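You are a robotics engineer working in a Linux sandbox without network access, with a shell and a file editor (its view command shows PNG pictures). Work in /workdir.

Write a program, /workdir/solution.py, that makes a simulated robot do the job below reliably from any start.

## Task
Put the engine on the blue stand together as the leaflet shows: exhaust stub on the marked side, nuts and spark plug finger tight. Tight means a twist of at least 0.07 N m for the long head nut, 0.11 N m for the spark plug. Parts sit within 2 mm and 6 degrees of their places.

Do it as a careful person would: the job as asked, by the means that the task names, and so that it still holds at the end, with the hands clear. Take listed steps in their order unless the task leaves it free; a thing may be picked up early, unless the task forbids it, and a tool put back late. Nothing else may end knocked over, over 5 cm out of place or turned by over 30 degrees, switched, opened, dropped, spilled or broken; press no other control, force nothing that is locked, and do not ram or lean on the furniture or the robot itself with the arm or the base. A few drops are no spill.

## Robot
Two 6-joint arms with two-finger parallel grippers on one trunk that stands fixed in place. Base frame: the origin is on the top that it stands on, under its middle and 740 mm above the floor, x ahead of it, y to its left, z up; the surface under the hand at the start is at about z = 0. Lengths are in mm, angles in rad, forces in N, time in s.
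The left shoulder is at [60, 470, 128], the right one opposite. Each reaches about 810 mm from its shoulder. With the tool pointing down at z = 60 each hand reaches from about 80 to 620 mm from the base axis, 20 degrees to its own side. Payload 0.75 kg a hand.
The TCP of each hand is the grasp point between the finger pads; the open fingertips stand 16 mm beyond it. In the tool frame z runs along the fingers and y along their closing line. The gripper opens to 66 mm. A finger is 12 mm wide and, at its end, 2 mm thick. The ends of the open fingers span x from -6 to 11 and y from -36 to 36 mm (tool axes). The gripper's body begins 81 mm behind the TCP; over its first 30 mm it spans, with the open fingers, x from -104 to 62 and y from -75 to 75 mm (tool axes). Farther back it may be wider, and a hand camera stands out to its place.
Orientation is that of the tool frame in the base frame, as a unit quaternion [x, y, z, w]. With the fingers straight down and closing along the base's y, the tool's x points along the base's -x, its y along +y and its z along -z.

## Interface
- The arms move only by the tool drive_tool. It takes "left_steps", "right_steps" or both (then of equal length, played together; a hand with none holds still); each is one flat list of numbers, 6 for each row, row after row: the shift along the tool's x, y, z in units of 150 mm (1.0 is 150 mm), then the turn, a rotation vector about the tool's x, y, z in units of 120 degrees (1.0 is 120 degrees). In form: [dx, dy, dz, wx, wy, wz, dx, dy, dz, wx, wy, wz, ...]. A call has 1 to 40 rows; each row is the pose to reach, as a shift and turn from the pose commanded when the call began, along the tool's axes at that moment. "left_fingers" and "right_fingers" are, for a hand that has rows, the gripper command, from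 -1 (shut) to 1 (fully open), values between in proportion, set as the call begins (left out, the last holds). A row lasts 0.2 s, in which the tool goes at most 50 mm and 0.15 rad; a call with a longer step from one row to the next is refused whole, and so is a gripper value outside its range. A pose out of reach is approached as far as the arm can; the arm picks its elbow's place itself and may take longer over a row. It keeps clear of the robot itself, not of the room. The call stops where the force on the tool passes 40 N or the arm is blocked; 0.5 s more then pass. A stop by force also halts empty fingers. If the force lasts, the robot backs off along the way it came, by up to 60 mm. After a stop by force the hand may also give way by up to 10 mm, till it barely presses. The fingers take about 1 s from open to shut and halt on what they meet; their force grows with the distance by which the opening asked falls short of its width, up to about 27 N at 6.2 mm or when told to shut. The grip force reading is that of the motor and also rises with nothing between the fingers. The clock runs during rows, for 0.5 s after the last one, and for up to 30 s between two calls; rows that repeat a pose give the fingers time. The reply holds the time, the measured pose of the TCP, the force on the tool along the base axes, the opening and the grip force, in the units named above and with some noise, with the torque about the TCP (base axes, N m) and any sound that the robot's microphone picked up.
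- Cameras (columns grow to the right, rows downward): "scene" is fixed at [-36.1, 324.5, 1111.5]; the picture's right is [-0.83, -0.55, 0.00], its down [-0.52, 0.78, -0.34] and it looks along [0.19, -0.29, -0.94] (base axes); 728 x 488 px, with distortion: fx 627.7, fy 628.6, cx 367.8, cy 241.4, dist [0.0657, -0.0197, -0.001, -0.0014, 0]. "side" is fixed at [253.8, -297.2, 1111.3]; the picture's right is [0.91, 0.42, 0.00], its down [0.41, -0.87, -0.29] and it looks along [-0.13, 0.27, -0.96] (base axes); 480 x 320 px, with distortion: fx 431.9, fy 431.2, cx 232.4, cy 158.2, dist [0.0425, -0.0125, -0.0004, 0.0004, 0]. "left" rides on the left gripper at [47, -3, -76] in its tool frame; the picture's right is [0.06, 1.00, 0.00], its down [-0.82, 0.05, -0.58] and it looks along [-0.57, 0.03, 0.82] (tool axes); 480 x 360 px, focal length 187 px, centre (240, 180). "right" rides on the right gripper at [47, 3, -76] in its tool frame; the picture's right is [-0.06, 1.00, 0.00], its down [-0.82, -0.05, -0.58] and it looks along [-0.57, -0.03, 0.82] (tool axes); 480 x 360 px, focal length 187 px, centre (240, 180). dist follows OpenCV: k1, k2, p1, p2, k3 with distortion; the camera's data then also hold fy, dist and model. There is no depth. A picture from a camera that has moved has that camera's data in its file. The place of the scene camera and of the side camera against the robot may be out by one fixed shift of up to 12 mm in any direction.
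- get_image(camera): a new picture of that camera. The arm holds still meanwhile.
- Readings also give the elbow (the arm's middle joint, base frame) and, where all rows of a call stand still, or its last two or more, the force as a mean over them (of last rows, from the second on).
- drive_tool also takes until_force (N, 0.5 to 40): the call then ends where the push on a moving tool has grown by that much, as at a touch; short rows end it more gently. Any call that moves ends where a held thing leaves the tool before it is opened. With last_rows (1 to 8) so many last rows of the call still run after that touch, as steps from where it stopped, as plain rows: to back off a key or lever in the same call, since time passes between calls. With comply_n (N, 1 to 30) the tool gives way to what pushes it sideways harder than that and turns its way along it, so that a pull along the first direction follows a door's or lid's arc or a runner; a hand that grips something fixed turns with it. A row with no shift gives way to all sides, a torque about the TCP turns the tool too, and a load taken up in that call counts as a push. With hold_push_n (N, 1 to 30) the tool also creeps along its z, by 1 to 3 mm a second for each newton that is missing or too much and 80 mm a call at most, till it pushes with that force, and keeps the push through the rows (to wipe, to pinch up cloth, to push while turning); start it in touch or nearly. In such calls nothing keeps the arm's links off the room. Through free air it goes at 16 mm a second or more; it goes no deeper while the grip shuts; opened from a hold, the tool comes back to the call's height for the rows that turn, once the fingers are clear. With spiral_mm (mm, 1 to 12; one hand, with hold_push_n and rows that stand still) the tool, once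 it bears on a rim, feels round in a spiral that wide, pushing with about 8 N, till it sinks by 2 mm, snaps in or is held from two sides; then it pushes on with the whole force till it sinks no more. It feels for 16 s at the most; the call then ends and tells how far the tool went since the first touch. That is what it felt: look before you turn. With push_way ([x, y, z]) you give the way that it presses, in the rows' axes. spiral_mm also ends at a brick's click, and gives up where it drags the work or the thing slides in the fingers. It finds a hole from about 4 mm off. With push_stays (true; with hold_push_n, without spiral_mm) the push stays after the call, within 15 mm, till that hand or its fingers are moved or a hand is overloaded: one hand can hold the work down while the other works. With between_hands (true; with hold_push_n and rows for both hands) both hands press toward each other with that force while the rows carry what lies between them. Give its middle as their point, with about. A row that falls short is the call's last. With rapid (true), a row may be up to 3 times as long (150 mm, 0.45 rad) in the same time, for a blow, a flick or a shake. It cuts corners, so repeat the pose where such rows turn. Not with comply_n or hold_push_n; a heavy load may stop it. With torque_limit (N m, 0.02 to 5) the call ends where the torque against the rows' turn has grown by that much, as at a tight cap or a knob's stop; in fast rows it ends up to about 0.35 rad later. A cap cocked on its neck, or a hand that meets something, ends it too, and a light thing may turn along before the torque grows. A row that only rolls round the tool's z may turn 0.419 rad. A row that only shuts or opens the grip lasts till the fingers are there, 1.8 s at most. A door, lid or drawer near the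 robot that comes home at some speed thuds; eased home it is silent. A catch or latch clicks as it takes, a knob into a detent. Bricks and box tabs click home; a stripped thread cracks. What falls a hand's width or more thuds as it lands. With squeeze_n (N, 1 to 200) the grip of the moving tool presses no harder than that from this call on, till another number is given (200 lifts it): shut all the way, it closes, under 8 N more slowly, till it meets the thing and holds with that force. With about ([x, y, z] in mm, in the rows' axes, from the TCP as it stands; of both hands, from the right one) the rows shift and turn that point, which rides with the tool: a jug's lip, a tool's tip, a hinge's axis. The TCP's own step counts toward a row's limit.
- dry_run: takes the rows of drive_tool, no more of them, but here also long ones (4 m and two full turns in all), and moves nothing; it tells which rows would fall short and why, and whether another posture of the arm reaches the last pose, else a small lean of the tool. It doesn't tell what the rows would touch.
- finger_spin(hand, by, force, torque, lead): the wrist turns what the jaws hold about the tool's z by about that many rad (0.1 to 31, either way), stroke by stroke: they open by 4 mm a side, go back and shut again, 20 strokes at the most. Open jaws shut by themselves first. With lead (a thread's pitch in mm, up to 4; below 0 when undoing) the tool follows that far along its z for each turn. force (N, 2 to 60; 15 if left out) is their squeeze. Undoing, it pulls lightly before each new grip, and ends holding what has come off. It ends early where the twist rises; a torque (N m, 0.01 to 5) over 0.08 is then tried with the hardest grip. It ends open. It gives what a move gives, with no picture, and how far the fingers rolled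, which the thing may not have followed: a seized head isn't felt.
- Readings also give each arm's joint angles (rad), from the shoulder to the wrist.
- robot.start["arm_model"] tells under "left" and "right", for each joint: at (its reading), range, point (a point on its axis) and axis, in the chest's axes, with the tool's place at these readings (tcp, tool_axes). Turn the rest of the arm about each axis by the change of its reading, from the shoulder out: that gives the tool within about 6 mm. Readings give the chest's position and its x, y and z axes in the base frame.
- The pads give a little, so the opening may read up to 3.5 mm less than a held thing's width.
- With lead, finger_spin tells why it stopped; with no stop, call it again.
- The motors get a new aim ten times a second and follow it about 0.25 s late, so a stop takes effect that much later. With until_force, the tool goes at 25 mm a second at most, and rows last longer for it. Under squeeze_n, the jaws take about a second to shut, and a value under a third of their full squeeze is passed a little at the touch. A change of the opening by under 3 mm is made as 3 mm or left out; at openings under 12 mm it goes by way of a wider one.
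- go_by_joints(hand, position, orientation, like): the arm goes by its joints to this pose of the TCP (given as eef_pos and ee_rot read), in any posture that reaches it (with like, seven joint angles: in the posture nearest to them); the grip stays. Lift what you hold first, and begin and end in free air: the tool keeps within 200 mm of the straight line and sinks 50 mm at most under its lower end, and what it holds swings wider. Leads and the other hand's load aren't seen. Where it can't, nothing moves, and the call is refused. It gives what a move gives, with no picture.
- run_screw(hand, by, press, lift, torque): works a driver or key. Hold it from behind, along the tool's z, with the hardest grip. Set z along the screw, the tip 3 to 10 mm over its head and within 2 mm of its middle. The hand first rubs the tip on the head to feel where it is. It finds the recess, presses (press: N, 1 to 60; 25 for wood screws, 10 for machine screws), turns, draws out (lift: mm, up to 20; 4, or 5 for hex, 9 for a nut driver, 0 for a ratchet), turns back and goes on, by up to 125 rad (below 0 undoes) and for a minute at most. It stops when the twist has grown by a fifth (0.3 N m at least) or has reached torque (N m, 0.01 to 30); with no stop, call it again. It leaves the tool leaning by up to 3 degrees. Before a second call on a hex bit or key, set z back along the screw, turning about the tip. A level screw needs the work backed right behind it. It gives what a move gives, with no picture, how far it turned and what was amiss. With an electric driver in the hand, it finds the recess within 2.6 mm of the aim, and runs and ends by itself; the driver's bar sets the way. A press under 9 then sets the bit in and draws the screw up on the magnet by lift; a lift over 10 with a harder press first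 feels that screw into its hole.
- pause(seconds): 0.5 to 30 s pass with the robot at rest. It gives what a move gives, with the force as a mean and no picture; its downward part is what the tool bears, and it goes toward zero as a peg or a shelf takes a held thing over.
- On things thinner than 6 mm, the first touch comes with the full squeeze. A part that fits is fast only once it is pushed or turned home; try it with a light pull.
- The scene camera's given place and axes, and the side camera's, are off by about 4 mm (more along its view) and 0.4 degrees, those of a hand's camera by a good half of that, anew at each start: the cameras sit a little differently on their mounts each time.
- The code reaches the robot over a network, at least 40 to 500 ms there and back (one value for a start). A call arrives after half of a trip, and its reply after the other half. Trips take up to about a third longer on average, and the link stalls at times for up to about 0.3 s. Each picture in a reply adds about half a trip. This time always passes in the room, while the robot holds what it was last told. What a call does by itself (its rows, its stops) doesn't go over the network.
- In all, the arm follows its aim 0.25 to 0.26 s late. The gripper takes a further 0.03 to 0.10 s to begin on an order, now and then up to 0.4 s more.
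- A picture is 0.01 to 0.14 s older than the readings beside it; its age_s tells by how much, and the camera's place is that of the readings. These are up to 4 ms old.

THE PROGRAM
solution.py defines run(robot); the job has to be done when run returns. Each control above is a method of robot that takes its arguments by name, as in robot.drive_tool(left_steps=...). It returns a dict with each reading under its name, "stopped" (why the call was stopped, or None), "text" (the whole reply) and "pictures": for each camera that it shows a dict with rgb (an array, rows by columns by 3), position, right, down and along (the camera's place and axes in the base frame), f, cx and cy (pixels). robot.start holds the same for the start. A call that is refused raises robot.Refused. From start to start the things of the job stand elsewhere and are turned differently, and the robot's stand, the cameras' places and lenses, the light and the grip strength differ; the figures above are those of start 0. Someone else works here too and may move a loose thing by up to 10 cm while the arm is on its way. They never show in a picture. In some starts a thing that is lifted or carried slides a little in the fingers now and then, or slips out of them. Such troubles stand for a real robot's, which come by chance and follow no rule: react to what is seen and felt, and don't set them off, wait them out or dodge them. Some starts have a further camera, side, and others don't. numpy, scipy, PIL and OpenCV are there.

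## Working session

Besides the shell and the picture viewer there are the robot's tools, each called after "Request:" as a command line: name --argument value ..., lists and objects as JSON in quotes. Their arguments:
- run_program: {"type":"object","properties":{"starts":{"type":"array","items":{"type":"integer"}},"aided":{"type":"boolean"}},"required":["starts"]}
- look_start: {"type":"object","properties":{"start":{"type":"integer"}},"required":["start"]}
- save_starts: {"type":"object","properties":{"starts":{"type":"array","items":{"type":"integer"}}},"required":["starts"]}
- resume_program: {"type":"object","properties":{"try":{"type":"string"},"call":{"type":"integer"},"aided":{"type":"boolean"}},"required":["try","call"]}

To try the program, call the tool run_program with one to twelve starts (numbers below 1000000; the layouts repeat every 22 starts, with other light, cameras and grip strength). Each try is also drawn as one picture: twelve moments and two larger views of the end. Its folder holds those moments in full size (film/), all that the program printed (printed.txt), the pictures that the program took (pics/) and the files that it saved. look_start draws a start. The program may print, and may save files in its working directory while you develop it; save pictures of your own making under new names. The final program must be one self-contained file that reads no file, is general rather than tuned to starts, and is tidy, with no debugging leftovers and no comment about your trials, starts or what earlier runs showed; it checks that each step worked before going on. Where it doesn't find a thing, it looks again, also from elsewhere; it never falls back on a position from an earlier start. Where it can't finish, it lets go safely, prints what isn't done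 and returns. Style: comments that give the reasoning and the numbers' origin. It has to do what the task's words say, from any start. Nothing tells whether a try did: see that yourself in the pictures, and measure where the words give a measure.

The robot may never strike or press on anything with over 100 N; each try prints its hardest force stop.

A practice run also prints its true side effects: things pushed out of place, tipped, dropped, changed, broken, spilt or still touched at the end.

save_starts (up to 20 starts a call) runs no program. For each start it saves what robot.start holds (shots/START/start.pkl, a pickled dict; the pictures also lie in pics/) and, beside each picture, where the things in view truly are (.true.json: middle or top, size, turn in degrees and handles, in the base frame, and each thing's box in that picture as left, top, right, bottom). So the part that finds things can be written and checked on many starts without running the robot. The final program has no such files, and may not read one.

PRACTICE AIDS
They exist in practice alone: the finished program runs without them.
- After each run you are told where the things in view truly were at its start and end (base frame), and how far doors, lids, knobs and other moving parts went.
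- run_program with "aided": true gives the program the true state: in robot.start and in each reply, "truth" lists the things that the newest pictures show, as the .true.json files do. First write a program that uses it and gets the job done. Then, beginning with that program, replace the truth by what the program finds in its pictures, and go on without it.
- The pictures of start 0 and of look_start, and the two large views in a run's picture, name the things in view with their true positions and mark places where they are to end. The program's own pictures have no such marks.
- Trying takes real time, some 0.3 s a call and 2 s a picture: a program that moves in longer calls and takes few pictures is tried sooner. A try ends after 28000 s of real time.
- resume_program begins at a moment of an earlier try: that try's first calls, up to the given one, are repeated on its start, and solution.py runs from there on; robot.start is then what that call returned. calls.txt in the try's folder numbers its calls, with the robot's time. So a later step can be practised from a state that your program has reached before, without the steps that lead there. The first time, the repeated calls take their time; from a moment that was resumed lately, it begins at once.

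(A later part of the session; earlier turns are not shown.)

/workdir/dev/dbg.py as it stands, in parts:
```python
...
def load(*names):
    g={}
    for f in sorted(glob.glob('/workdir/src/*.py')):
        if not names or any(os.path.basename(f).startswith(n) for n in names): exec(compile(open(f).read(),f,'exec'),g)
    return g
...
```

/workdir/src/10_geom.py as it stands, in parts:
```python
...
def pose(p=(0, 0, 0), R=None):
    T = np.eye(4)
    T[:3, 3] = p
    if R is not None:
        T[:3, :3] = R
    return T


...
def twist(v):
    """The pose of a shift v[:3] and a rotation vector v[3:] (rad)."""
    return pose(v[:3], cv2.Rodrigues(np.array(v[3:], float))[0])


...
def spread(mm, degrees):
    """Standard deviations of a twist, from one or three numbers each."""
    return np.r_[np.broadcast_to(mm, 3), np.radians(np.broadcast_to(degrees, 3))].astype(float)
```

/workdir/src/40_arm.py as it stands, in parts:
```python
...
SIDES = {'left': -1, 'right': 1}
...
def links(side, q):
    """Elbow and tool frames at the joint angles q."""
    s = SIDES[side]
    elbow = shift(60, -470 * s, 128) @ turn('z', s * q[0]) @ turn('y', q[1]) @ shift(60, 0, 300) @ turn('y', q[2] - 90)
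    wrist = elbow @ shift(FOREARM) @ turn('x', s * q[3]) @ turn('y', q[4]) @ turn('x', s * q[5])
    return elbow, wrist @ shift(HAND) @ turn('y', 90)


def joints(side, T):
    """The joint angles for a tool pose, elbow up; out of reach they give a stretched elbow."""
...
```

```bash
cd /workdir/dev; cat > sag.py <<'E'
from dbg import *
globals().update(load('1','4'))
np.set_printoptions(suppress=True,precision=2,linewidth=200)
def chain(parts,start):
    S=pickle.load(open(f'/workdir/shots/{start}/start.pkl','rb'))
    def rd(r,s): return joints(s,pose(r[s+'_eef_pos'],Rotation.from_quat(r[s+'_ee_rot']).as_matrix()))
    cmd={s:links(s,rd(S,s)-np.array([0,.7,.5,0,0,0]))[1] for s in SIDES}; q={s:rd(S,s) for s in SIDES}; out=[]
    way={s:np.zeros(6) for s in SIDES}
    for run,a,b in parts:
        for n,name,kw,r in pickle.load(open(glob.glob('/workdir/runs/%03d*/calls.pkl'%run)[0],'rb')):
            if not a<=n<=b or name!='drive_tool': continue
            for s in SIDES:
                if s+'_steps' in kw:
                    rows=np.reshape(kw[s+'_steps'],(-1,6))*spread(150,120)
                    A=np.array([joints(s,cmd[s])]+[joints(s,cmd[s]@twist(v)) for v in rows])
                    cmd[s]=cmd[s]@twist(rows[-1]); new=rd(r,s)
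                    out.append(dict(n=n,s=s,aims=A,q0=q[s],q=new,stop=r['stopped'],fing=s+'_fingers' in kw,F=r[s+'_contact_force'],w=r[s+'_grip_width'],gf=r[s+'_grasp_force']))
                    q[s]=new
    return out
D=chain([(14,1,16),(15,17,110),(16,111,168),(18,169,193),(20,194,292),(21,293,310),(22,311,356)],22)
if __name__=='__main__':
    for d in D:
        if d['s']=='right' and (d['n']>290 or d['n']<45): print(d['n'],'F' if d['fing'] else ' ',len(d['aims'])-1,'q',d['q'].round(1),'moved',(d['q']-d['q0']).round(1),'err',d['q']-d['aims'][-1])
E
python3 sag.py
```

```text
10   19 q [ 68.5  26.1  31.7   8.3 109.8 -27.9] moved [ 32.9  39.1 -46.5   8.2  -5.8 -63.3] err [-0.18  0.51  1.24 -0.14 -0.09  0.18]
12   10 q [ 57.8  25.3  49.5  32.4  97.9 -77.5] moved [-10.7  -0.9  17.8  24.2 -11.9 -49.6] err [ 0.09  2.01  0.53 -0.21  0.04  0.29]
14   20 q [60.9 24.9 51.4 23.  97.2 35. ] moved [  3.2  -0.4   1.8  -9.4  -0.7 112.5] err [-0.55  1.85  0.62  0.06 -0.13 -0.52]
15   13 q [ 63.1  24.6  52.5  17.3  96.9 102.9] moved [ 2.2 -0.2  1.1 -5.7 -0.3 68. ] err [-0.4   1.82  0.68  0.06 -0.09 -0.57]
17 F 1 q [ 63.2  24.5  52.8  17.3  96.7 103.2] moved [ 0.1 -0.1  0.4 -0.  -0.3  0.2] err [-0.34  1.69  1.04  0.04 -0.38 -0.34]
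18   20 q [ 49.6   6.3  94.7  19.4 101.3 -24. ] moved [ -13.5  -18.2   41.8    2.1    4.7 -127.2] err [-0.37  1.5   0.33 -0.43 -0.18  0.19]
19   17 q [  70.5  -15.2  139.4   33.1   54.2 -103.5] moved [ 20.9 -21.5  44.7  13.7 -47.2 -79.5] err [-0.67  0.4   0.33  0.1  -0.06 -0.33]
21   4 q [  71.5  -11.2  142.    35.1   48.3 -106.6] moved [ 1.   4.   2.6  2.  -5.9 -3.1] err [-0.48  0.16  0.26 -0.16  0.11  0.24]
23   7 q [  71.4   -7.8  143.4   37.7   44.7 -110.5] moved [-0.1  3.4  1.4  2.5 -3.6 -3.9] err [-0.08  0.36  0.04 -0.04  0.46 -0.08]
25   2 q [  71.7   -8.4  143.6   37.6   44.  -109.9] moved [ 0.3 -0.6  0.2 -0.1 -0.7  0.6] err [-0.31  1.19  0.11 -0.13 -0.   -0.05]
26 F 1 q [  71.6   -8.4  143.7   38.1   44.1 -110.1] moved [-0.1 -0.   0.1  0.5  0.1 -0.1] err [-0.38  1.19  0.17  0.34  0.11 -0.2 ]
28   6 q [  71.6  -14.9  140.    33.4   52.6 -102.8] moved [ 0.  -6.5 -3.6 -4.6  8.4  7.3] err [-0.39  1.16  0.84  0.02 -0.04 -0.08]
30   17 q [ 72.7  18.7  61.6  14.5  75.7 -34.3] moved [  1.1  33.6 -78.5 -19.   23.1  68.6] err [-0.53  0.86  0.69  0.07  0.35 -0.27]
32   2 q [ 72.7  18.3  63.6  15.4  74.  -34.5] moved [ 0.  -0.4  2.1  1.  -1.6 -0.3] err [ 0.07  2.22 -0.04 -0.06  0.63  0.09]
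33   4 q [ 72.6  17.4  65.8  15.6  71.9 -34.8] moved [-0.1 -0.9  2.2  0.2 -2.1 -0.3] err [0.11 1.9  0.48 0.05 0.03 0.21]
35   12 q [ 72.4  17.1  68.2  16.2  69.9 -35.8] moved [-0.2 -0.3  2.4  0.5 -2.  -1. ] err [ 0.03  1.87  0.66  0.26 -0.07 -0.2 ]
37   8 q [ 72.5  16.8  74.1  16.6  64.3 -37.2] moved [ 0.  -0.3  5.9  0.4 -5.7 -1.3] err [ 0.06  1.64  0.62  0.15 -0.28 -0.12]
39   5 q [ 72.6  16.9  77.1  16.6  61.1 -37.6] moved [ 0.2  0.1  2.9 -0.  -3.2 -0.4] err [-0.35  0.69  0.64 -0.06 -0.43  0.21]
41 F 1 q [ 72.6  16.9  77.2  16.5  61.7 -37.8] moved [-0.  -0.   0.1 -0.   0.6 -0.3] err [-0.39  0.65  0.77 -0.07  0.17 -0.06]
43   9 q [ 72.7  17.1  63.5  15.5  74.6 -34.7] moved [  0.1   0.2 -13.7  -1.   12.9   3.2] err [-0.35  0.39  1.55  0.21 -0.25 -0.39]
291   3 q [60.8 24.9 52.9 24.6 97.4 92.7] moved [-0.   0.4 -3.9  0.1  3.1  0.9] err [ 0.05  0.59  1.15 -0.39 -0.08 -0.15]
293 F 1 q [60.8 25.  52.8 24.7 97.6 92.7] moved [-0.1  0.1 -0.1  0.1  0.2 -0. ] err [-0.01  0.69  1.05 -0.29  0.08 -0.17]
294   10 q [ 68.5  -4.9 125.6   9.7  55.  103.4] moved [  7.8 -30.   72.8 -15.  -42.6  10.8] err [-0.34  0.79 -0.15  0.18  0.39 -0.21]
296   5 q [ 68.5  -1.8 128.8   9.9  48.7 102.6] moved [-0.   3.1  3.1  0.3 -6.3 -0.8] err [-0.37  0.63  0.09  0.19  0.1  -0.21]
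298   9 q [ 68.4   0.5 130.3  10.6  44.9 101.6] moved [-0.1  2.3  1.6  0.7 -3.8 -1. ] err [-0.52  0.45  0.29  0.41  0.01 -0.35]
300 F 1 q [ 68.4   0.5 130.4  10.6  44.8 101.6] moved [ 0.  -0.   0.1  0.  -0.1  0. ] err [-0.49  0.41  0.38  0.42 -0.05 -0.33]
302   6 q [ 68.5  -5.2 127.4   9.8  53.  102.8] moved [ 0.1 -5.7 -3.1 -0.8  8.2  1.2] err [-0.32  1.14  1.22  0.29 -0.14 -0.6 ]
304   13 q [ 69.5  24.   51.    4.9  96.7 158.4] moved [  1.   29.2 -76.4  -4.9  43.7  55.6] err [-0.55  0.33  1.79  0.22 -0.51 -0.63]
306   2 q [ 69.9  24.3  51.5   4.2  96.3 159. ] moved [ 0.4  0.3  0.5 -0.8 -0.4  0.6] err [-0.59  0.63  0.56  0.18 -0.11 -0.44]
307   4 q [ 70.1  24.3  53.    4.2  95.2 159.1] moved [ 0.2 -0.   1.5 -0.  -1.2  0.1] err [-0.39  2.07 -0.06  0.16  0.4   0.08]
309   12 q [ 69.8  22.8  56.6   4.5  92.1 158.3] moved [-0.3 -1.5  3.6  0.4 -3.  -0.9] err [-0.15  1.78  0.48  0.26 -0.08 -0.15]
311 F 1 q [ 69.8  22.8  56.8   4.5  92.1 158.3] moved [ 0.   0.1  0.3 -0.  -0.1 -0. ] err [-0.15  1.84  0.76  0.24 -0.16 -0.17]
313   15 q [  69.8   22.6   57.1    4.2   92.  -141.2] moved [  -0.    -0.3    0.3   -0.3   -0.  -299.5] err [-0.17  1.57  1.01 -0.08 -0.19  0.36]
315 F 1 q [  69.9   22.6   56.9    4.2   92.  -141.5] moved [ 0.2  0.1 -0.1 -0.  -0.1 -0.3] err [-0.01  1.63  0.87 -0.1  -0.26  0.04]
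316   15 q [ 69.8  22.5  57.2   4.3  91.7 157.9] moved [ -0.1  -0.1   0.2   0.2  -0.3 299.5] err [-0.1   1.48  1.11  0.07 -0.57 -0.48]
317 F 1 q [ 69.9  22.5  57.    4.2  92.4 158.3] moved [ 0.   0.  -0.2 -0.2  0.7  0.4] err [-0.08  1.49  0.94 -0.08  0.14 -0.12]
319   15 q [  69.8   22.4   56.9    4.5   92.1 -141.3] moved [  -0.1   -0.1   -0.1    0.3   -0.3 -299.6] err [-0.14  1.44  0.86  0.21 -0.12  0.32]
320 F 1 q [  69.9   22.4   56.9    4.4   91.9 -141.4] moved [ 0.1  0.  -0.1 -0.1 -0.2 -0.1] err [-0.08  1.45  0.8   0.1  -0.3   0.23]
321   15 q [ 69.9  22.4  56.9   4.2  91.7 157.8] moved [  0.    0.    0.1  -0.1  -0.2 299.1] err [-0.04  1.46  0.86 -0.01 -0.5  -0.66]
322 F 1 q [ 69.8  22.4  57.1   4.3  91.8 157.9] moved [-0.1 -0.1  0.1  0.   0.   0.1] err [-0.09  1.38  0.99  0.04 -0.45 -0.55]
324   15 q [  69.9   22.4   57.     4.3   92.  -141.2] moved [   0.     0.    -0.1   -0.     0.2 -299.1] err [-0.06  1.41  0.87  0.01 -0.24  0.37]
325 F 1 q [  69.9   22.4   56.8    4.5   92.2 -141.6] moved [ 0.   0.1 -0.2  0.2  0.3 -0.4] err [-0.02  1.46  0.71  0.23  0.02 -0.02]
326   15 q [ 69.8  22.4  56.9   4.3  92.  157.9] moved [ -0.1  -0.1   0.2  -0.1  -0.3 299.5] err [-0.13  1.4   0.87  0.08 -0.24 -0.48]
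327 F 1 q [ 69.9  22.3  57.    4.1  92.2 158.4] moved [ 0.1 -0.1  0.1 -0.2  0.2  0.4] err [-0.07  1.33  0.93 -0.12 -0.05 -0.04]
329   15 q [  69.8   22.4   56.9    4.6   92.2 -141.6] moved [  -0.1    0.1   -0.2    0.4   -0.  -300. ] err [-0.14  1.38  0.77  0.31 -0.05 -0.02]
330 F 1 q [  69.8   22.2   57.1    4.5   91.7 -141.5] moved [ 0.  -0.1  0.3 -0.1 -0.4  0.1] err [-0.1   1.24  1.03  0.24 -0.5   0.1 ]
331   15 q [ 69.9  22.3  57.    4.3  91.6 158. ] moved [  0.1   0.1  -0.1  -0.2  -0.1 299.5] err [-0.04  1.32  0.93  0.03 -0.59 -0.42]
332 F 1 q [ 69.9  22.3  57.    4.1  91.8 158.4] moved [ 0.  -0.   0.  -0.2  0.2  0.4] err [ 0.    1.3   0.97 -0.16 -0.42 -0.06]
334   15 q [  69.8   22.3   56.9    4.4   92.1 -141.4] moved [  -0.1    0.    -0.1    0.4    0.3 -299.7] err [-0.11  1.31  0.83  0.19 -0.12  0.22]
335 F 1 q [  69.9   22.3   56.9    4.4   92.1 -141.4] moved [ 0.1 -0.  -0.  -0.   0.  -0.1] err [-0.05  1.3   0.83  0.19 -0.11  0.17]
336   15 q [ 69.9  22.3  56.9   4.4  91.9 158.1] moved [ -0.    0.1   0.   -0.1  -0.2 299.5] err [-0.09  1.35  0.83  0.13 -0.32 -0.36]
337 F 1 q [ 69.9  22.4  56.9   4.3  92.1 158.5] moved [-0.   0.  -0.1 -0.1  0.2  0.4] err [-0.09  1.38  0.77  0.04 -0.14  0.04]
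339   15 q [  69.8   22.4   56.9    4.3   92.4 -141.3] moved [  -0.     0.     0.     0.     0.3 -299.7] err [-0.13  1.38  0.79  0.08  0.19  0.33]
340 F 1 q [  69.9   22.2   57.1    4.4   91.8 -141.6] moved [ 0.1 -0.1  0.2  0.1 -0.6 -0.4] err [-0.03  1.24  1.01  0.18 -0.38 -0.05]
341   15 q [ 69.8  22.3  57.    4.4  91.7 157.9] moved [ -0.1   0.1  -0.1   0.   -0.1 299.6] err [-0.12  1.31  0.91  0.19 -0.5  -0.47]
342 F 1 q [ 69.8  22.3  57.    4.3  91.7 158.3] moved [ 0.   0.   0.  -0.1  0.   0.4] err [-0.12  1.32  0.91  0.06 -0.48 -0.08]
344   15 q [  69.8   22.2   57.2    4.3   91.9 -141.2] moved [  -0.    -0.1    0.2   -0.     0.2 -299.5] err [-0.17  1.18  1.16  0.02 -0.29  0.37]
345 F 1 q [  70.    22.2   57.1    4.2   91.8 -141.4] moved [ 0.2  0.1 -0.2 -0.  -0.1 -0.2] err [ 0.04  1.26  0.99 -0.01 -0.37  0.21]
346   15 q [ 69.9  22.3  57.    4.3  91.7 157.7] moved [ -0.1   0.   -0.1   0.1  -0.2 299.1] err [-0.07  1.27  0.93  0.06 -0.54 -0.68]
347 F 1 q [ 69.9  22.2  57.1   4.1  91.6 157.9] moved [ 0.  -0.1  0.1 -0.2 -0.1  0.2] err [-0.04  1.22  1.02 -0.11 -0.63 -0.51]
349   15 q [  69.9   22.2   56.8    4.3   92.  -141.2] moved [  -0.1   -0.    -0.3    0.1    0.4 -299.1] err [-0.09  1.22  0.68  0.03 -0.26  0.36]
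350 F 1 q [  69.8   22.2   56.8    4.4   91.8 -141.6] moved [-0.  -0.   0.1  0.1 -0.1 -0.4] err [-0.11  1.18  0.75  0.13 -0.38 -0.01]
351   15 q [ 69.9  22.1  56.9   4.3  91.6 158.1] moved [  0.   -0.    0.1  -0.1  -0.2 299.6] err [-0.08  1.13  0.86  0.04 -0.58 -0.37]
352 F 1 q [ 69.8  22.2  56.8   4.3  92.3 158.3] moved [-0.   0.1 -0.1  0.   0.7  0.3] err [-0.09  1.19  0.73  0.05  0.09 -0.1 ]
354   15 q [  69.8   22.1   57.     4.4   92.  -141.4] moved [  -0.    -0.1    0.1    0.1   -0.3 -299.7] err [-0.13  1.09  0.88  0.14 -0.26  0.22]
355 F 1 q [  69.8   22.2   56.8    4.5   92.1 -141.7] moved [ 0.   0.1 -0.2  0.1  0.1 -0.4] err [-0.12  1.21  0.68  0.27 -0.11 -0.14]
356   15 q [ 69.9  22.1  56.9   4.2  91.7 -66.5] moved [ 0.1 -0.1  0.1 -0.3 -0.4 75.3] err [  -0.01    1.12    0.8    -0.04   -0.51 -224.88]
```

```bash
cd /workdir && ls -la src dev runs && wc -l src/*.py
```

```text
dev:
total 224
drwxr-xr-x 2 agent agent  4096 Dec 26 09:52 .
drwxr-xr-x 9 agent agent  4096 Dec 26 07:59 ..
-rw-r--r-- 1 agent agent   888 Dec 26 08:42 a1.py
-rw-r--r-- 1 agent agent   687 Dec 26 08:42 a2.py
-rw-r--r-- 1 agent agent   819 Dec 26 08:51 a3.py
-rw-r--r-- 1 agent agent   883 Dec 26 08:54 a4.py
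-rw-r--r-- 1 agent agent  2172 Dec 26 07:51 base0.py
-rw-r--r-- 1 agent agent   628 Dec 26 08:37 build.py
-rw-r--r-- 1 agent agent   682 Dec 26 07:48 cam.py
-rw-r--r-- 1 agent agent  1332 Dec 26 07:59 dbg.py
-rw-r--r-- 1 agent agent  1227 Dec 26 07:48 e1.py
-rw-r--r-- 1 agent agent   719 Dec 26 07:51 e2.py
-rw-r--r-- 1 agent agent  2156 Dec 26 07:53 e3.py
-rw-r--r-- 1 agent agent  1454 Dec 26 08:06 e4.py
-rw-r--r-- 1 agent agent  2066 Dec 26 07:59 engT.pkl
-rw-r--r-- 1 agent agent  1899 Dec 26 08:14 f1.py
-rw-r--r-- 1 agent agent  3698 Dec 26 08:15 f2.py
-rw-r--r-- 1 agent agent  3300 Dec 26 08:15 fing.pkl
-rw-r--r-- 1 agent agent  4571 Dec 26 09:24 hooks.py
-rw-r--r-- 1 agent agent  2224 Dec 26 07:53 kin.py
-rw-r--r-- 1 agent agent   440 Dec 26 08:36 l2.py
-rw-r--r-- 1 agent agent   670 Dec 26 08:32 lay.py
-rw-r--r-- 1 agent agent  1096 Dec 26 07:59 m1.py
-rw-r--r-- 1 agent agent  2153 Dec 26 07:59 m2.py
-rw-r--r-- 1 agent agent  2461 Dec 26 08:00 m3.py
-rw-r--r-- 1 agent agent   861 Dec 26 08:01 m4.py
-rw-r--r-- 1 agent agent  2808 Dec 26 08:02 m5.py
-rw-r--r-- 1 agent agent  1306 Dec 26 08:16 m6.py
-rw-r--r-- 1 agent agent   983 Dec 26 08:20 m7.py
-rw-r--r-- 1 agent agent  3096 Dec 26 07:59 measure.py
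-rw-r--r-- 1 agent agent   723 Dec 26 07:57 mont.py
-rw-r--r-- 1 agent agent 23042 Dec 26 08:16 obs.pkl
-rw-r--r-- 1 agent agent  1449 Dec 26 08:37 off.py
-rw-r--r-- 1 agent agent  1897 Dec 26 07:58 q1.py
-rw-r--r-- 1 agent agent   721 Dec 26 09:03 rect.py
-rw-r--r-- 1 agent agent  2175 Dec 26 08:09 s1.py
-rw-r--r-- 1 agent agent  1600 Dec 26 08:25 s2.py
-rw-r--r-- 1 agent agent   654 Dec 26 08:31 s3.py
-rw-r--r-- 1 agent agent  1496 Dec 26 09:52 sag.py
-rw-r--r-- 1 agent agent  1583 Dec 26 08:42 show.py
-rw-r--r-- 1 agent agent  2201 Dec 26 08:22 t1.py
-rw-r--r-- 1 agent agent   761 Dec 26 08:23 t2.py
-rw-r--r-- 1 agent agent   669 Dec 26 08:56 x1.py
-rw-r--r-- 1 agent agent   984 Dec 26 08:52 x2.py
-rw-r--r-- 1 agent agent  1661 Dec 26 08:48 x3.py
-rw-r--r-- 1 agent agent   620 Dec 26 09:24 x4.py
-rw-r--r-- 1 agent agent  1693 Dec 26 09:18 x5.py
-rw-r--r-- 1 agent agent  1833 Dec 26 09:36 x6.py
-rw-r--r-- 1 agent agent  1512 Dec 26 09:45 x7.py
-rw-r--r-- 1 agent agent  1178 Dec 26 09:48 x8.py

runs:
total 92
drwxr-xr-x 23 agent agent 4096 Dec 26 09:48 .
drwxr-xr-x  9 agent agent 4096 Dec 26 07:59 ..
drwxr-xr-x  4 agent agent 4096 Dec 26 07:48 003_start0
drwxr-xr-x  4 agent agent 4096 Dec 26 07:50 004_start0
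drwxr-xr-x  4 agent agent 4096 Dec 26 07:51 005_start0
drwxr-xr-x  4 agent agent 4096 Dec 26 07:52 006_start0
drwxr-xr-x  4 agent agent 4096 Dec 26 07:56 007_start22
drwxr-xr-x  4 agent agent 4096 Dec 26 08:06 008_start22
drwxr-xr-x  4 agent agent 4096 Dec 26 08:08 009_start22
drwxr-xr-x  4 agent agent 4096 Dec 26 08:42 010_start22
drwxr-xr-x  4 agent agent 4096 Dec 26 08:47 011_start22
drwxr-xr-x  4 agent agent 4096 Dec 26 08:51 012_start22
drwxr-xr-x  4 agent agent 4096 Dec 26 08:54 013_start22
drwxr-xr-x  4 agent agent 4096 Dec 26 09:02 014_start22
drwxr-xr-x  4 agent agent 4096 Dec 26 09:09 015_start22
drwxr-xr-x  4 agent agent 4096 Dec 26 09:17 016_start22
drwxr-xr-x  4 agent agent 4096 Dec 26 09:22 017_start22
drwxr-xr-x  4 agent agent 4096 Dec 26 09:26 018_start22
drwxr-xr-x  4 agent agent 4096 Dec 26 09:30 019_start22
drwxr-xr-x  4 agent agent 4096 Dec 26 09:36 020_start22
drwxr-xr-x  4 agent agent 4096 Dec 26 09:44 021_start22
drwxr-xr-x  4 agent agent 4096 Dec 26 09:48 022_start22
drwxr-xr-x  4 agent agent 4096 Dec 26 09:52 023_start22

src:
total 80
drwxr-xr-x 2 agent agent  4096 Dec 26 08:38 .
drwxr-xr-x 9 agent agent  4096 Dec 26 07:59 ..
-rw-r--r-- 1 agent agent  1864 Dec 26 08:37 10_geom.py
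-rw-r--r-- 1 agent agent  5137 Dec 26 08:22 20_shape.py
-rw-r--r-- 1 agent agent  7586 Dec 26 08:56 25_parts.py
-rw-r--r-- 1 agent agent 12048 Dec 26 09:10 30_view.py
-rw-r--r-- 1 agent agent  6947 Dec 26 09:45 40_arm.py
-rw-r--r-- 1 agent agent  9346 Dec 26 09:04 50_world.py
-rw-r--r-- 1 agent agent  3700 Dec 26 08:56 60_hand.py
-rw-r--r-- 1 agent agent  5139 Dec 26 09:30 70_grips.py
-rw-r--r-- 1 agent agent  7558 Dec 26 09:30 80_job.py
   76 src/10_geom.py
  110 src/20_shape.py
  209 src/25_parts.py
  206 src/30_view.py
  133 src/40_arm.py
  202 src/50_world.py
   86 src/60_hand.py
  110 src/70_grips.py
  161 src/80_job.py
 1293 total
```

```bash
cd /workdir && cat src/10_geom.py src/20_shape.py src/25_parts.py
```

```text
import dataclasses
import functools
import itertools
import math
import numpy as np
import cv2
from scipy.spatial import ConvexHull
from scipy.spatial.transform import Rotation

# ------------------------------------------------------------------ poses
# A pose is a 4 x 4 matrix; lengths are in mm, angles in degrees unless a
# name or a comment says rad.


def pose(p=(0, 0, 0), R=None):
    T = np.eye(4)
    T[:3, 3] = p
    if R is not None:
        T[:3, :3] = R
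    return T


def shift(x=0., y=0., z=0.):
    return pose((x, y, z))


def turn(axis, degrees):
    c, s = math.cos(math.radians(degrees)), math.sin(math.radians(degrees))
    i, j = {'x': (1, 2), 'y': (2, 0), 'z': (0, 1)}[axis]
    T = np.eye(4)
    T[i, i], T[i, j], T[j, i], T[j, j] = c, -s, s, c
    return T


def inv(T):
    return pose(-T[:3, :3].T @ T[:3, 3], T[:3, :3].T)


def apply(T, points):
    return np.asarray(points, float) @ T[:3, :3].T + T[:3, 3]


def twist(v):
    """The pose of a shift v[:3] and a rotation vector v[3:] (rad)."""
    return pose(v[:3], cv2.Rodrigues(np.array(v[3:], float))[0])


def untwist(T):
    return np.r_[T[:3, 3], Rotation.from_matrix(T[:3, :3]).as_rotvec()]


def gap(A, B):
    """Distance and angle between two poses."""
    v = untwist(inv(A) @ B)
    return np.linalg.norm(v[:3]), math.degrees(np.linalg.norm(v[3:]))


def heading(T):
    return math.degrees(math.atan2(T[1, 0] - T[0, 1], T[0, 0] + T[1, 1]))


def lean(T):
    return math.degrees(math.acos(min(1., T[2, 2])))


def upright(x, y, z=0., yaw=0.):
    return shift(x, y, z) @ turn('z', yaw)


def wrap(angle, period=360.):
    return (angle + period / 2) % period - period / 2


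def spread(mm, degrees):
    """Standard deviations of a twist, from one or three numbers each."""
    return np.r_[np.broadcast_to(mm, 3), np.radians(np.broadcast_to(degrees, 3))].astype(float)


# ------------------------------------------------------------------ shapes

class Shape:
    """A thing as its visible edges, a few convex solids, and points on their skin.

    An edge point has a place, a direction and a sign: +1 where the picture is
    brighter to the left of the direction (seen from above), -1 where darker,
    0 where that depends on the light. The side of an upright rod is given by
    the rod's axis and a signed radius, since it moves with the viewpoint.
    """

    def __init__(self, pitch=2.5):
        self.pitch = pitch
        self.edges = np.zeros((0, 9))
        self.solids = []
        self.skin = np.zeros((0, 3))

    def _add(self, P, D, radius=0., sign=0, weight=1.):
        D = np.broadcast_to(D, P.shape)
        rest = np.tile([radius, sign, weight], (len(P), 1))
        self.edges = np.vstack([self.edges, np.c_[P, D / np.linalg.norm(D, axis=1)[:, None], rest]])

    def _steps(self, length, least=2):
        n = max(least, int(round(length / self.pitch)))
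        return (np.arange(n) + .5) / n

    def line(self, a, b, **kind):
        a, b = np.array(a, float), np.array(b, float)
        self._add(a + np.outer(self._steps(np.linalg.norm(b - a)), b - a), b - a, **kind)

    def circle(self, x, y, z, r, start=0, end=360, **kind):
        span = math.radians(end - start)
        a = math.radians(start) + span * self._steps(span * r, int(span * 2.6))
        self._add(np.c_[x + r * np.cos(a), y + r * np.sin(a), z + 0 * a],
                  np.c_[-np.sin(a), np.cos(a), 0 * a], **kind)

    def outline(self, hx, hy, r, z, x=0., y=0., **kind):
        """A level rectangle of half sizes hx, hy with corners of radius r."""
        for k, (sx, sy) in enumerate(((1, 1), (-1, 1), (-1, -1), (1, -1))):
            if r > 0:
                self.circle(x + sx * (hx - r), y + sy * (hy - r), z, r, 90 * k, 90 * k + 90, **kind)
        for s in (1, -1):
            self.line((x + s * hx, y - s * (hy - r), z), (x + s * hx, y + s * (hy - r), z), **kind)
            self.line((x + s * (hx - r), y + s * hy, z), (x - s * (hx - r), y + s * hy, z), **kind)

    def rod(self, x, y, r, z0, z1, solid=True, **kind):
        for s in (1, -1):
            self.line((x, y, z0), (x, y, z1), radius=s * r, **kind)
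        if solid:
            self.block(r, r, r, z0, z1, x, y)

    def block(self, hx, hy, r, z0, z1, x=0., y=0., place=np.eye(4)):
        """A solid with the plan of outline(), as planes n.p + d <= 0."""
        a = np.radians(np.arange(0, 360, 22.5 if r else 90))
        nx, ny = np.cos(a), np.sin(a)
        reach = abs(nx) * (hx - r) + abs(ny) * (hy - r) + r * .985 + nx * x + ny * y
        planes = np.vstack([np.c_[nx, ny, 0 * a, -reach], [0, 0, 1, -z1], [0, 0, -1, z0]])
        self.solids.append(planes @ inv(place))
        corners = [(x + sx * (hx - r) + r * c, y + sy * (hy - r) + r * s)
                   for sx, sy in ((1, 1), (-1, 1), (-1, -1), (1, -1)) for c, s in ((sx, 0), (0, sy))]
        posts = [np.linspace((*c, z0), (*c, z1), 2 + int((z1 - z0) / 15)) for c in set(corners)]
        self.skin = np.vstack([self.skin, apply(place, np.vstack(posts))])

    def hull(self, corners):
        """A convex solid from its corners."""
        corners = np.array(corners, float)
        hull = ConvexHull(corners)
        self.solids.append(np.unique(hull.equations.round(4), axis=0))
        seams = {tuple(sorted(face[[k, k - 1]])) for face in hull.simplices for k in range(3)}
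        points = [np.linspace(corners[i], corners[j], 2 + int(math.dist(corners[i], corners[j]) / 15)) for i, j in seams]
        self.skin = np.vstack([self.skin, np.unique(np.vstack(points).round(1), axis=0)])

    def join(self, other, T=np.eye(4)):
        e = other.edges.copy()
        e[:, :3], e[:, 3:6] = apply(T, e[:, :3]), e[:, 3:6] @ T[:3, :3].T
        self.edges = np.vstack([self.edges, e])
        self.solids += other.placed(T)
        self.skin = np.vstack([self.skin, apply(T, other.skin)])
        return self

    def placed(self, T):
        back = inv(T)
        return [planes @ back for planes in self.solids]


def hidden(points, solids, margin=.3):
    """Which points (camera frame) lie behind one of the solids, each shrunk by margin."""
    out = np.zeros(len(points), bool)
    for planes in solids:
        rate, at_eye = points @ planes[:, :3].T, planes[:, 3] + margin
        cross = -at_eye / np.where(abs(rate) < 1e-9, 1e-9, rate)
        enter = np.where(rate <= -1e-9, cross, 0).max(1)
        leave = np.where(rate > -1e-9, cross, 1).min(1)
        out |= enter < np.minimum(leave, 1)
    return out


def stacked(solids):
    """Solids as one array, filled up with copies of their first planes."""
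    most = max(map(len, solids))
    return np.array([np.vstack([p, np.repeat(p[:1], most - len(p), 0)]) for p in solids], np.float32)


def distance(points, solids):
    """From the nearest point to the nearest of the stacked solids; never overrated, below 0 inside."""
    if not len(points) or not len(solids):
        return math.inf
    return float((solids @ np.c_[points, np.ones(len(points))].T.astype(np.float32)).max(1).min())


# ------------------------------------------------------------------ the parts
# All sizes were measured by fitting these outlines to close pictures of the parts.
# Every loose part has its origin in the middle of its underside.

STUDS = [(24, 24), (-24, 24), (-24, -24), (24, -24)]
DOWEL_STUDS = [(-24, 24), (24, -24)]      # the two with a counterbore (leaflet, step 2)
DECK = 119.                               # height of the crankcase's deck above the bench
STUD_TOP = 102.8                          # above the deck, like all heights on the engine
CYLINDER_HEIGHT, HEAD_HEIGHT = 78., 22.
SPIGOT = 11.                              # the cylinder's collar below its flange sinks into the crankcase
STUB = shift(0, 0, 25) @ turn('x', 90)    # the exhaust stub's axis (z) in the cylinder


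def crankcase_shape():
    """Origin in the middle of the deck; x points away from the marked side, y to the flywheel."""
    s = Shape(2.5)
    s.outline(36, 34, 8.2, 0)
    s.block(36, 34, 8.2, -40, 0)
    s.circle(0, 0, 0, 23.5, sign=-1)
    for x, y in STUDS:
        s.rod(x, y, 3.2, 1, 84.2)
        s.rod(x, y, 3.45, 84.2, STUD_TOP - 2, weight=2)
        s.circle(x, y, 84.2, 3.45)
        s.circle(x, y, STUD_TOP, 2.2)
        s.block(2.2, 2.2, 2.2, 84, STUD_TOP, x, y)
    for x, y in DOWEL_STUDS:
        s.circle(x, y, 0, 6.55, sign=-1)
    s.rod(0, 0, 20, 14.8, 50.5)
    s.circle(0, 0, 52.7, 18)
    s.circle(0, 0, 14.8, 20)
    s.block(18, 18, 18, 15, 52.7)
    s.outline(85, 75, 0, 5 - DECK, x=25, weight=.4)
    s.block(50, 50, 50, -36, 52, place=shift(0, 0, -60) @ turn('x', 90))
    s.block(45, 45, 45, -70, -40, place=shift(0, 0, -60) @ turn('x', 90))
    s.block(45, 44, 8, -DECK, -35, x=58)
    return s


def gasket_shape(bore, hole):
    s = Shape(2)
    s.outline(32, 32, 7.7, .5)
    s.circle(0, 0, .5, bore)
    for x, y in STUDS:
        s.circle(x, y, .5, hole)
    return s


def cylinder_shape():
    s = Shape(2)
    top = CYLINDER_HEIGHT
    s.outline(35, 46, 14.5, top)
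    s.circle(0, 0, top, 20, sign=-1)
    for x, y in STUDS:
        s.circle(x, y, top, 4.35, sign=-1, weight=2)
    # The fins repeat every 7 mm and would match at the wrong level, so only the flange is drawn below.
    s.block(35, 46, 14.5, 33, top)
    s.outline(33, 33, 8, SPIGOT, weight=.5)
    s.block(33, 33, 8, SPIGOT, SPIGOT + 6)
    s.block(28, 28, 8, SPIGOT, 33)
    s.block(23, 23, 23, 0, SPIGOT)
    s.block(9.5, 9.5, 9.5, 28, 56, place=STUB)
    return s


def head_shape():
    s = Shape(2)
    top = HEAD_HEIGHT
    for x, y, hole, boss in [(0, 0, 6.95, 12.6)] + [(x, y, 3.95, 8.55) for x, y in STUDS]:
        s.circle(x, y, top, hole, sign=-1, weight=2)
        s.circle(x, y, top, boss, sign=1, weight=2)
        s.block(boss, boss, boss, 8, top, x, y)
    for k in range(-4, 5):
        half = 35.4 if abs(k) == 4 else 44.8
        s.outline(1.03, half, 0, top - .7, x=8.3 * k, sign=1, weight=.4)
        s.block(1.03, half, 0, 8, top - .7, x=8.3 * k)
    s.outline(35, 46, 14.4, 8.25, weight=.5)
    s.block(35, 46, 14.4, 0, 8.25)
    return s


def add_hexagon(s, flats, z0, z1):
    """A hexagonal prism with two of its flats facing x."""
    a = np.radians(30 + 60 * np.arange(7))
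    corners = np.c_[np.cos(a), np.sin(a)] * flats / math.sqrt(3)
    for p, q in zip(corners[:-1], corners[1:]):
        s.line((*p, z1), (*q, z1))
        s.line((*p, z0), (*q, z0))
        s.line((*p, z0), (*p, z1))
    s.hull([(*p, z) for p in corners[:6] for z in (z0, z1)])


def nut_shape():
    s = Shape(1.2)
    add_hexagon(s, 11, 0, 19.5)
    s.circle(0, 0, 19.5, 3.4, sign=-1, weight=2)
    return s


def dowel_shape():
    s = Shape(1.2)
    s.rod(0, 0, 4.7, 0, 15)
    s.circle(0, 0, 0, 4.7)
    s.circle(0, 0, 15, 4.7)
    s.circle(0, 0, 15, 3.5, sign=-1)
    return s


def washer_shape():
    s = Shape(1.2)
    s.circle(0, 0, 2, 7.05)
    s.circle(0, 0, 2, 3.7)
    s.block(7, 7, 7, .3, 2)
    return s


def plug_shape():
    s = Shape(1.5)
    add_hexagon(s, 20.8, 20.5, 32.8)
    s.rod(0, 0, 6.9, 1, 12)
    s.block(9, 9, 9, 12.4, 20.5)
    s.rod(0, 0, 5.6, 41, 60)
    s.rod(0, 0, 2.5, 63, 72.5)
    s.circle(0, 0, 72.5, 2.5)
    return s


def board_shape():
    """The bare parts board with its washer posts and the plug's socket."""
    s = Shape(3)
    s.outline(102, 80, 0, 12, sign=1)
    s.block(102, 80, 0, 0, 12)
    for x in (-75, -25, 25, 75):
        s.rod(x, -5, 5.5, 12, 21)
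    s.rod(60, -55, 13.9, 12, 28.4)
    s.circle(60, -55, 12, 13.9)
    s.circle(60, -55, 28.4, 13.9)
    return s


def rest_shape():
    s = Shape(4)
    s.outline(100, 42, 0, 12, sign=1, weight=.7)
    s.block(100, 42, 0, 0, 12)
    for x, y in itertools.product((-52, 52), (-28, 28)):
        s.block(20, 3, 0, 12, 20.7, x, y)
    return s


def leaflet_shape():
    """A tent of card that faces its own -y."""
    s = Shape(8)
    face = [(-210, -96.5, 0), (210, -96.5, 0), (210, 0, 265), (-210, 0, 265)]
    for k, weight in enumerate((2, 1, .3, 1)):
        s.line(face[k], face[(k + 1) % 4], sign=1, weight=weight)
    s.hull(face + [(-210, 96.5, 0), (210, 96.5, 0)])
    return s


@functools.lru_cache(maxsize=None)
def gripper_shape(width):
    """In the tool frame. The fingers' edges were fitted to the hand cameras' pictures at many widths."""
    s = Shape(2.5)
    for side in (1, -1):
        def at(points):
            return [(x, side * (y + width / 2), z) for x, y, z in points]
        s.line(*at([(8.9, -.1, 16.1), (.3, -.1, 16)]), sign=-side)
        s.line(*at([(-1.5, 0, 14.4), (-22.6, 5.9, -43.6)]), sign=-side)
        s.line(*at([(8.7, 2.3, 16), (16.2, 18.2, -21)]), sign=side)
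        waist = [(-14.4, 3.7, -21), (15.5, 3.7, -21), (16, 17.8, -21), (-14.4, 17.8, -21)]
        s.hull(at([(9.2, 0, 15.8), (-.9, 0, 15.8), (8.4, 1.9, 15.8), (-.9, 1.9, 15.8)] + waist))
        s.hull(at(waist + [(x, y, z) for x, z in ((27, -45), (-24, -50), (22, -81), (-22, -81)) for y in (6.5, 24)]))
    s.block(24, 75, 0, -112, -81)                     # rail
    s.block(32, 32, 0, -230, -112)                    # motor and wrist
    s.hull([(x, y, z) for x, z in ((-24, -115), (-24, -150), (-105, -100), (-105, -125), (-75, -150)) for y in (-23, 23)])  # bracket
    return s


def camera_shape():
    """The hand camera's housing; apart from the gripper, since it mustn't hide its own view."""
    s = Shape()
    s.hull([(x, y, z) for x, z in ((40, -76), (62, -72), (62, -105), (24, -105), (24, -90)) for y in (-14, 14)])
    return s


@functools.lru_cache(maxsize=None)
def robot_shape():
    """The mast and the arms' feet, in the base frame."""
    s = Shape()
    s.block(48, 48, 48, 0, 60)
    s.block(24, 24, 24, 60, 560)
    for y in (470, -470):
        s.block(105, 105, 70, 0, 25, 60, y)
        s.block(55, 55, 40, 25, 175, 60, y)
    return s


SHAPES = {'crankcase': crankcase_shape(), 'board': board_shape(), 'rest': rest_shape(), 'leaflet': leaflet_shape(),
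          'dowel': dowel_shape(), 'base gasket': gasket_shape(24.1, 5.45), 'cylinder': cylinder_shape(),
          'head gasket': gasket_shape(20.5, 4.2), 'head': head_shape(), 'washer': washer_shape(),
          'nut': nut_shape(), 'plug': plug_shape()}

# Where the small parts wait on the board and the gaskets on their rest.
ON_BOARD = ([('dowel', upright(x, -55, 12)) for x in (-75, -25)]
            + [('washer', upright(x, -5, 21.2)) for x in (-75, -25, 25, 75)]
            + [('nut', upright(x, 45, 12)) for x in (-75, -25, 25, 75)]
            + [('plug', upright(60, -55, 16, 90))])
ON_REST = [('base gasket', upright(-52, 0, 21)), ('head gasket', upright(52, 0, 21))]
```

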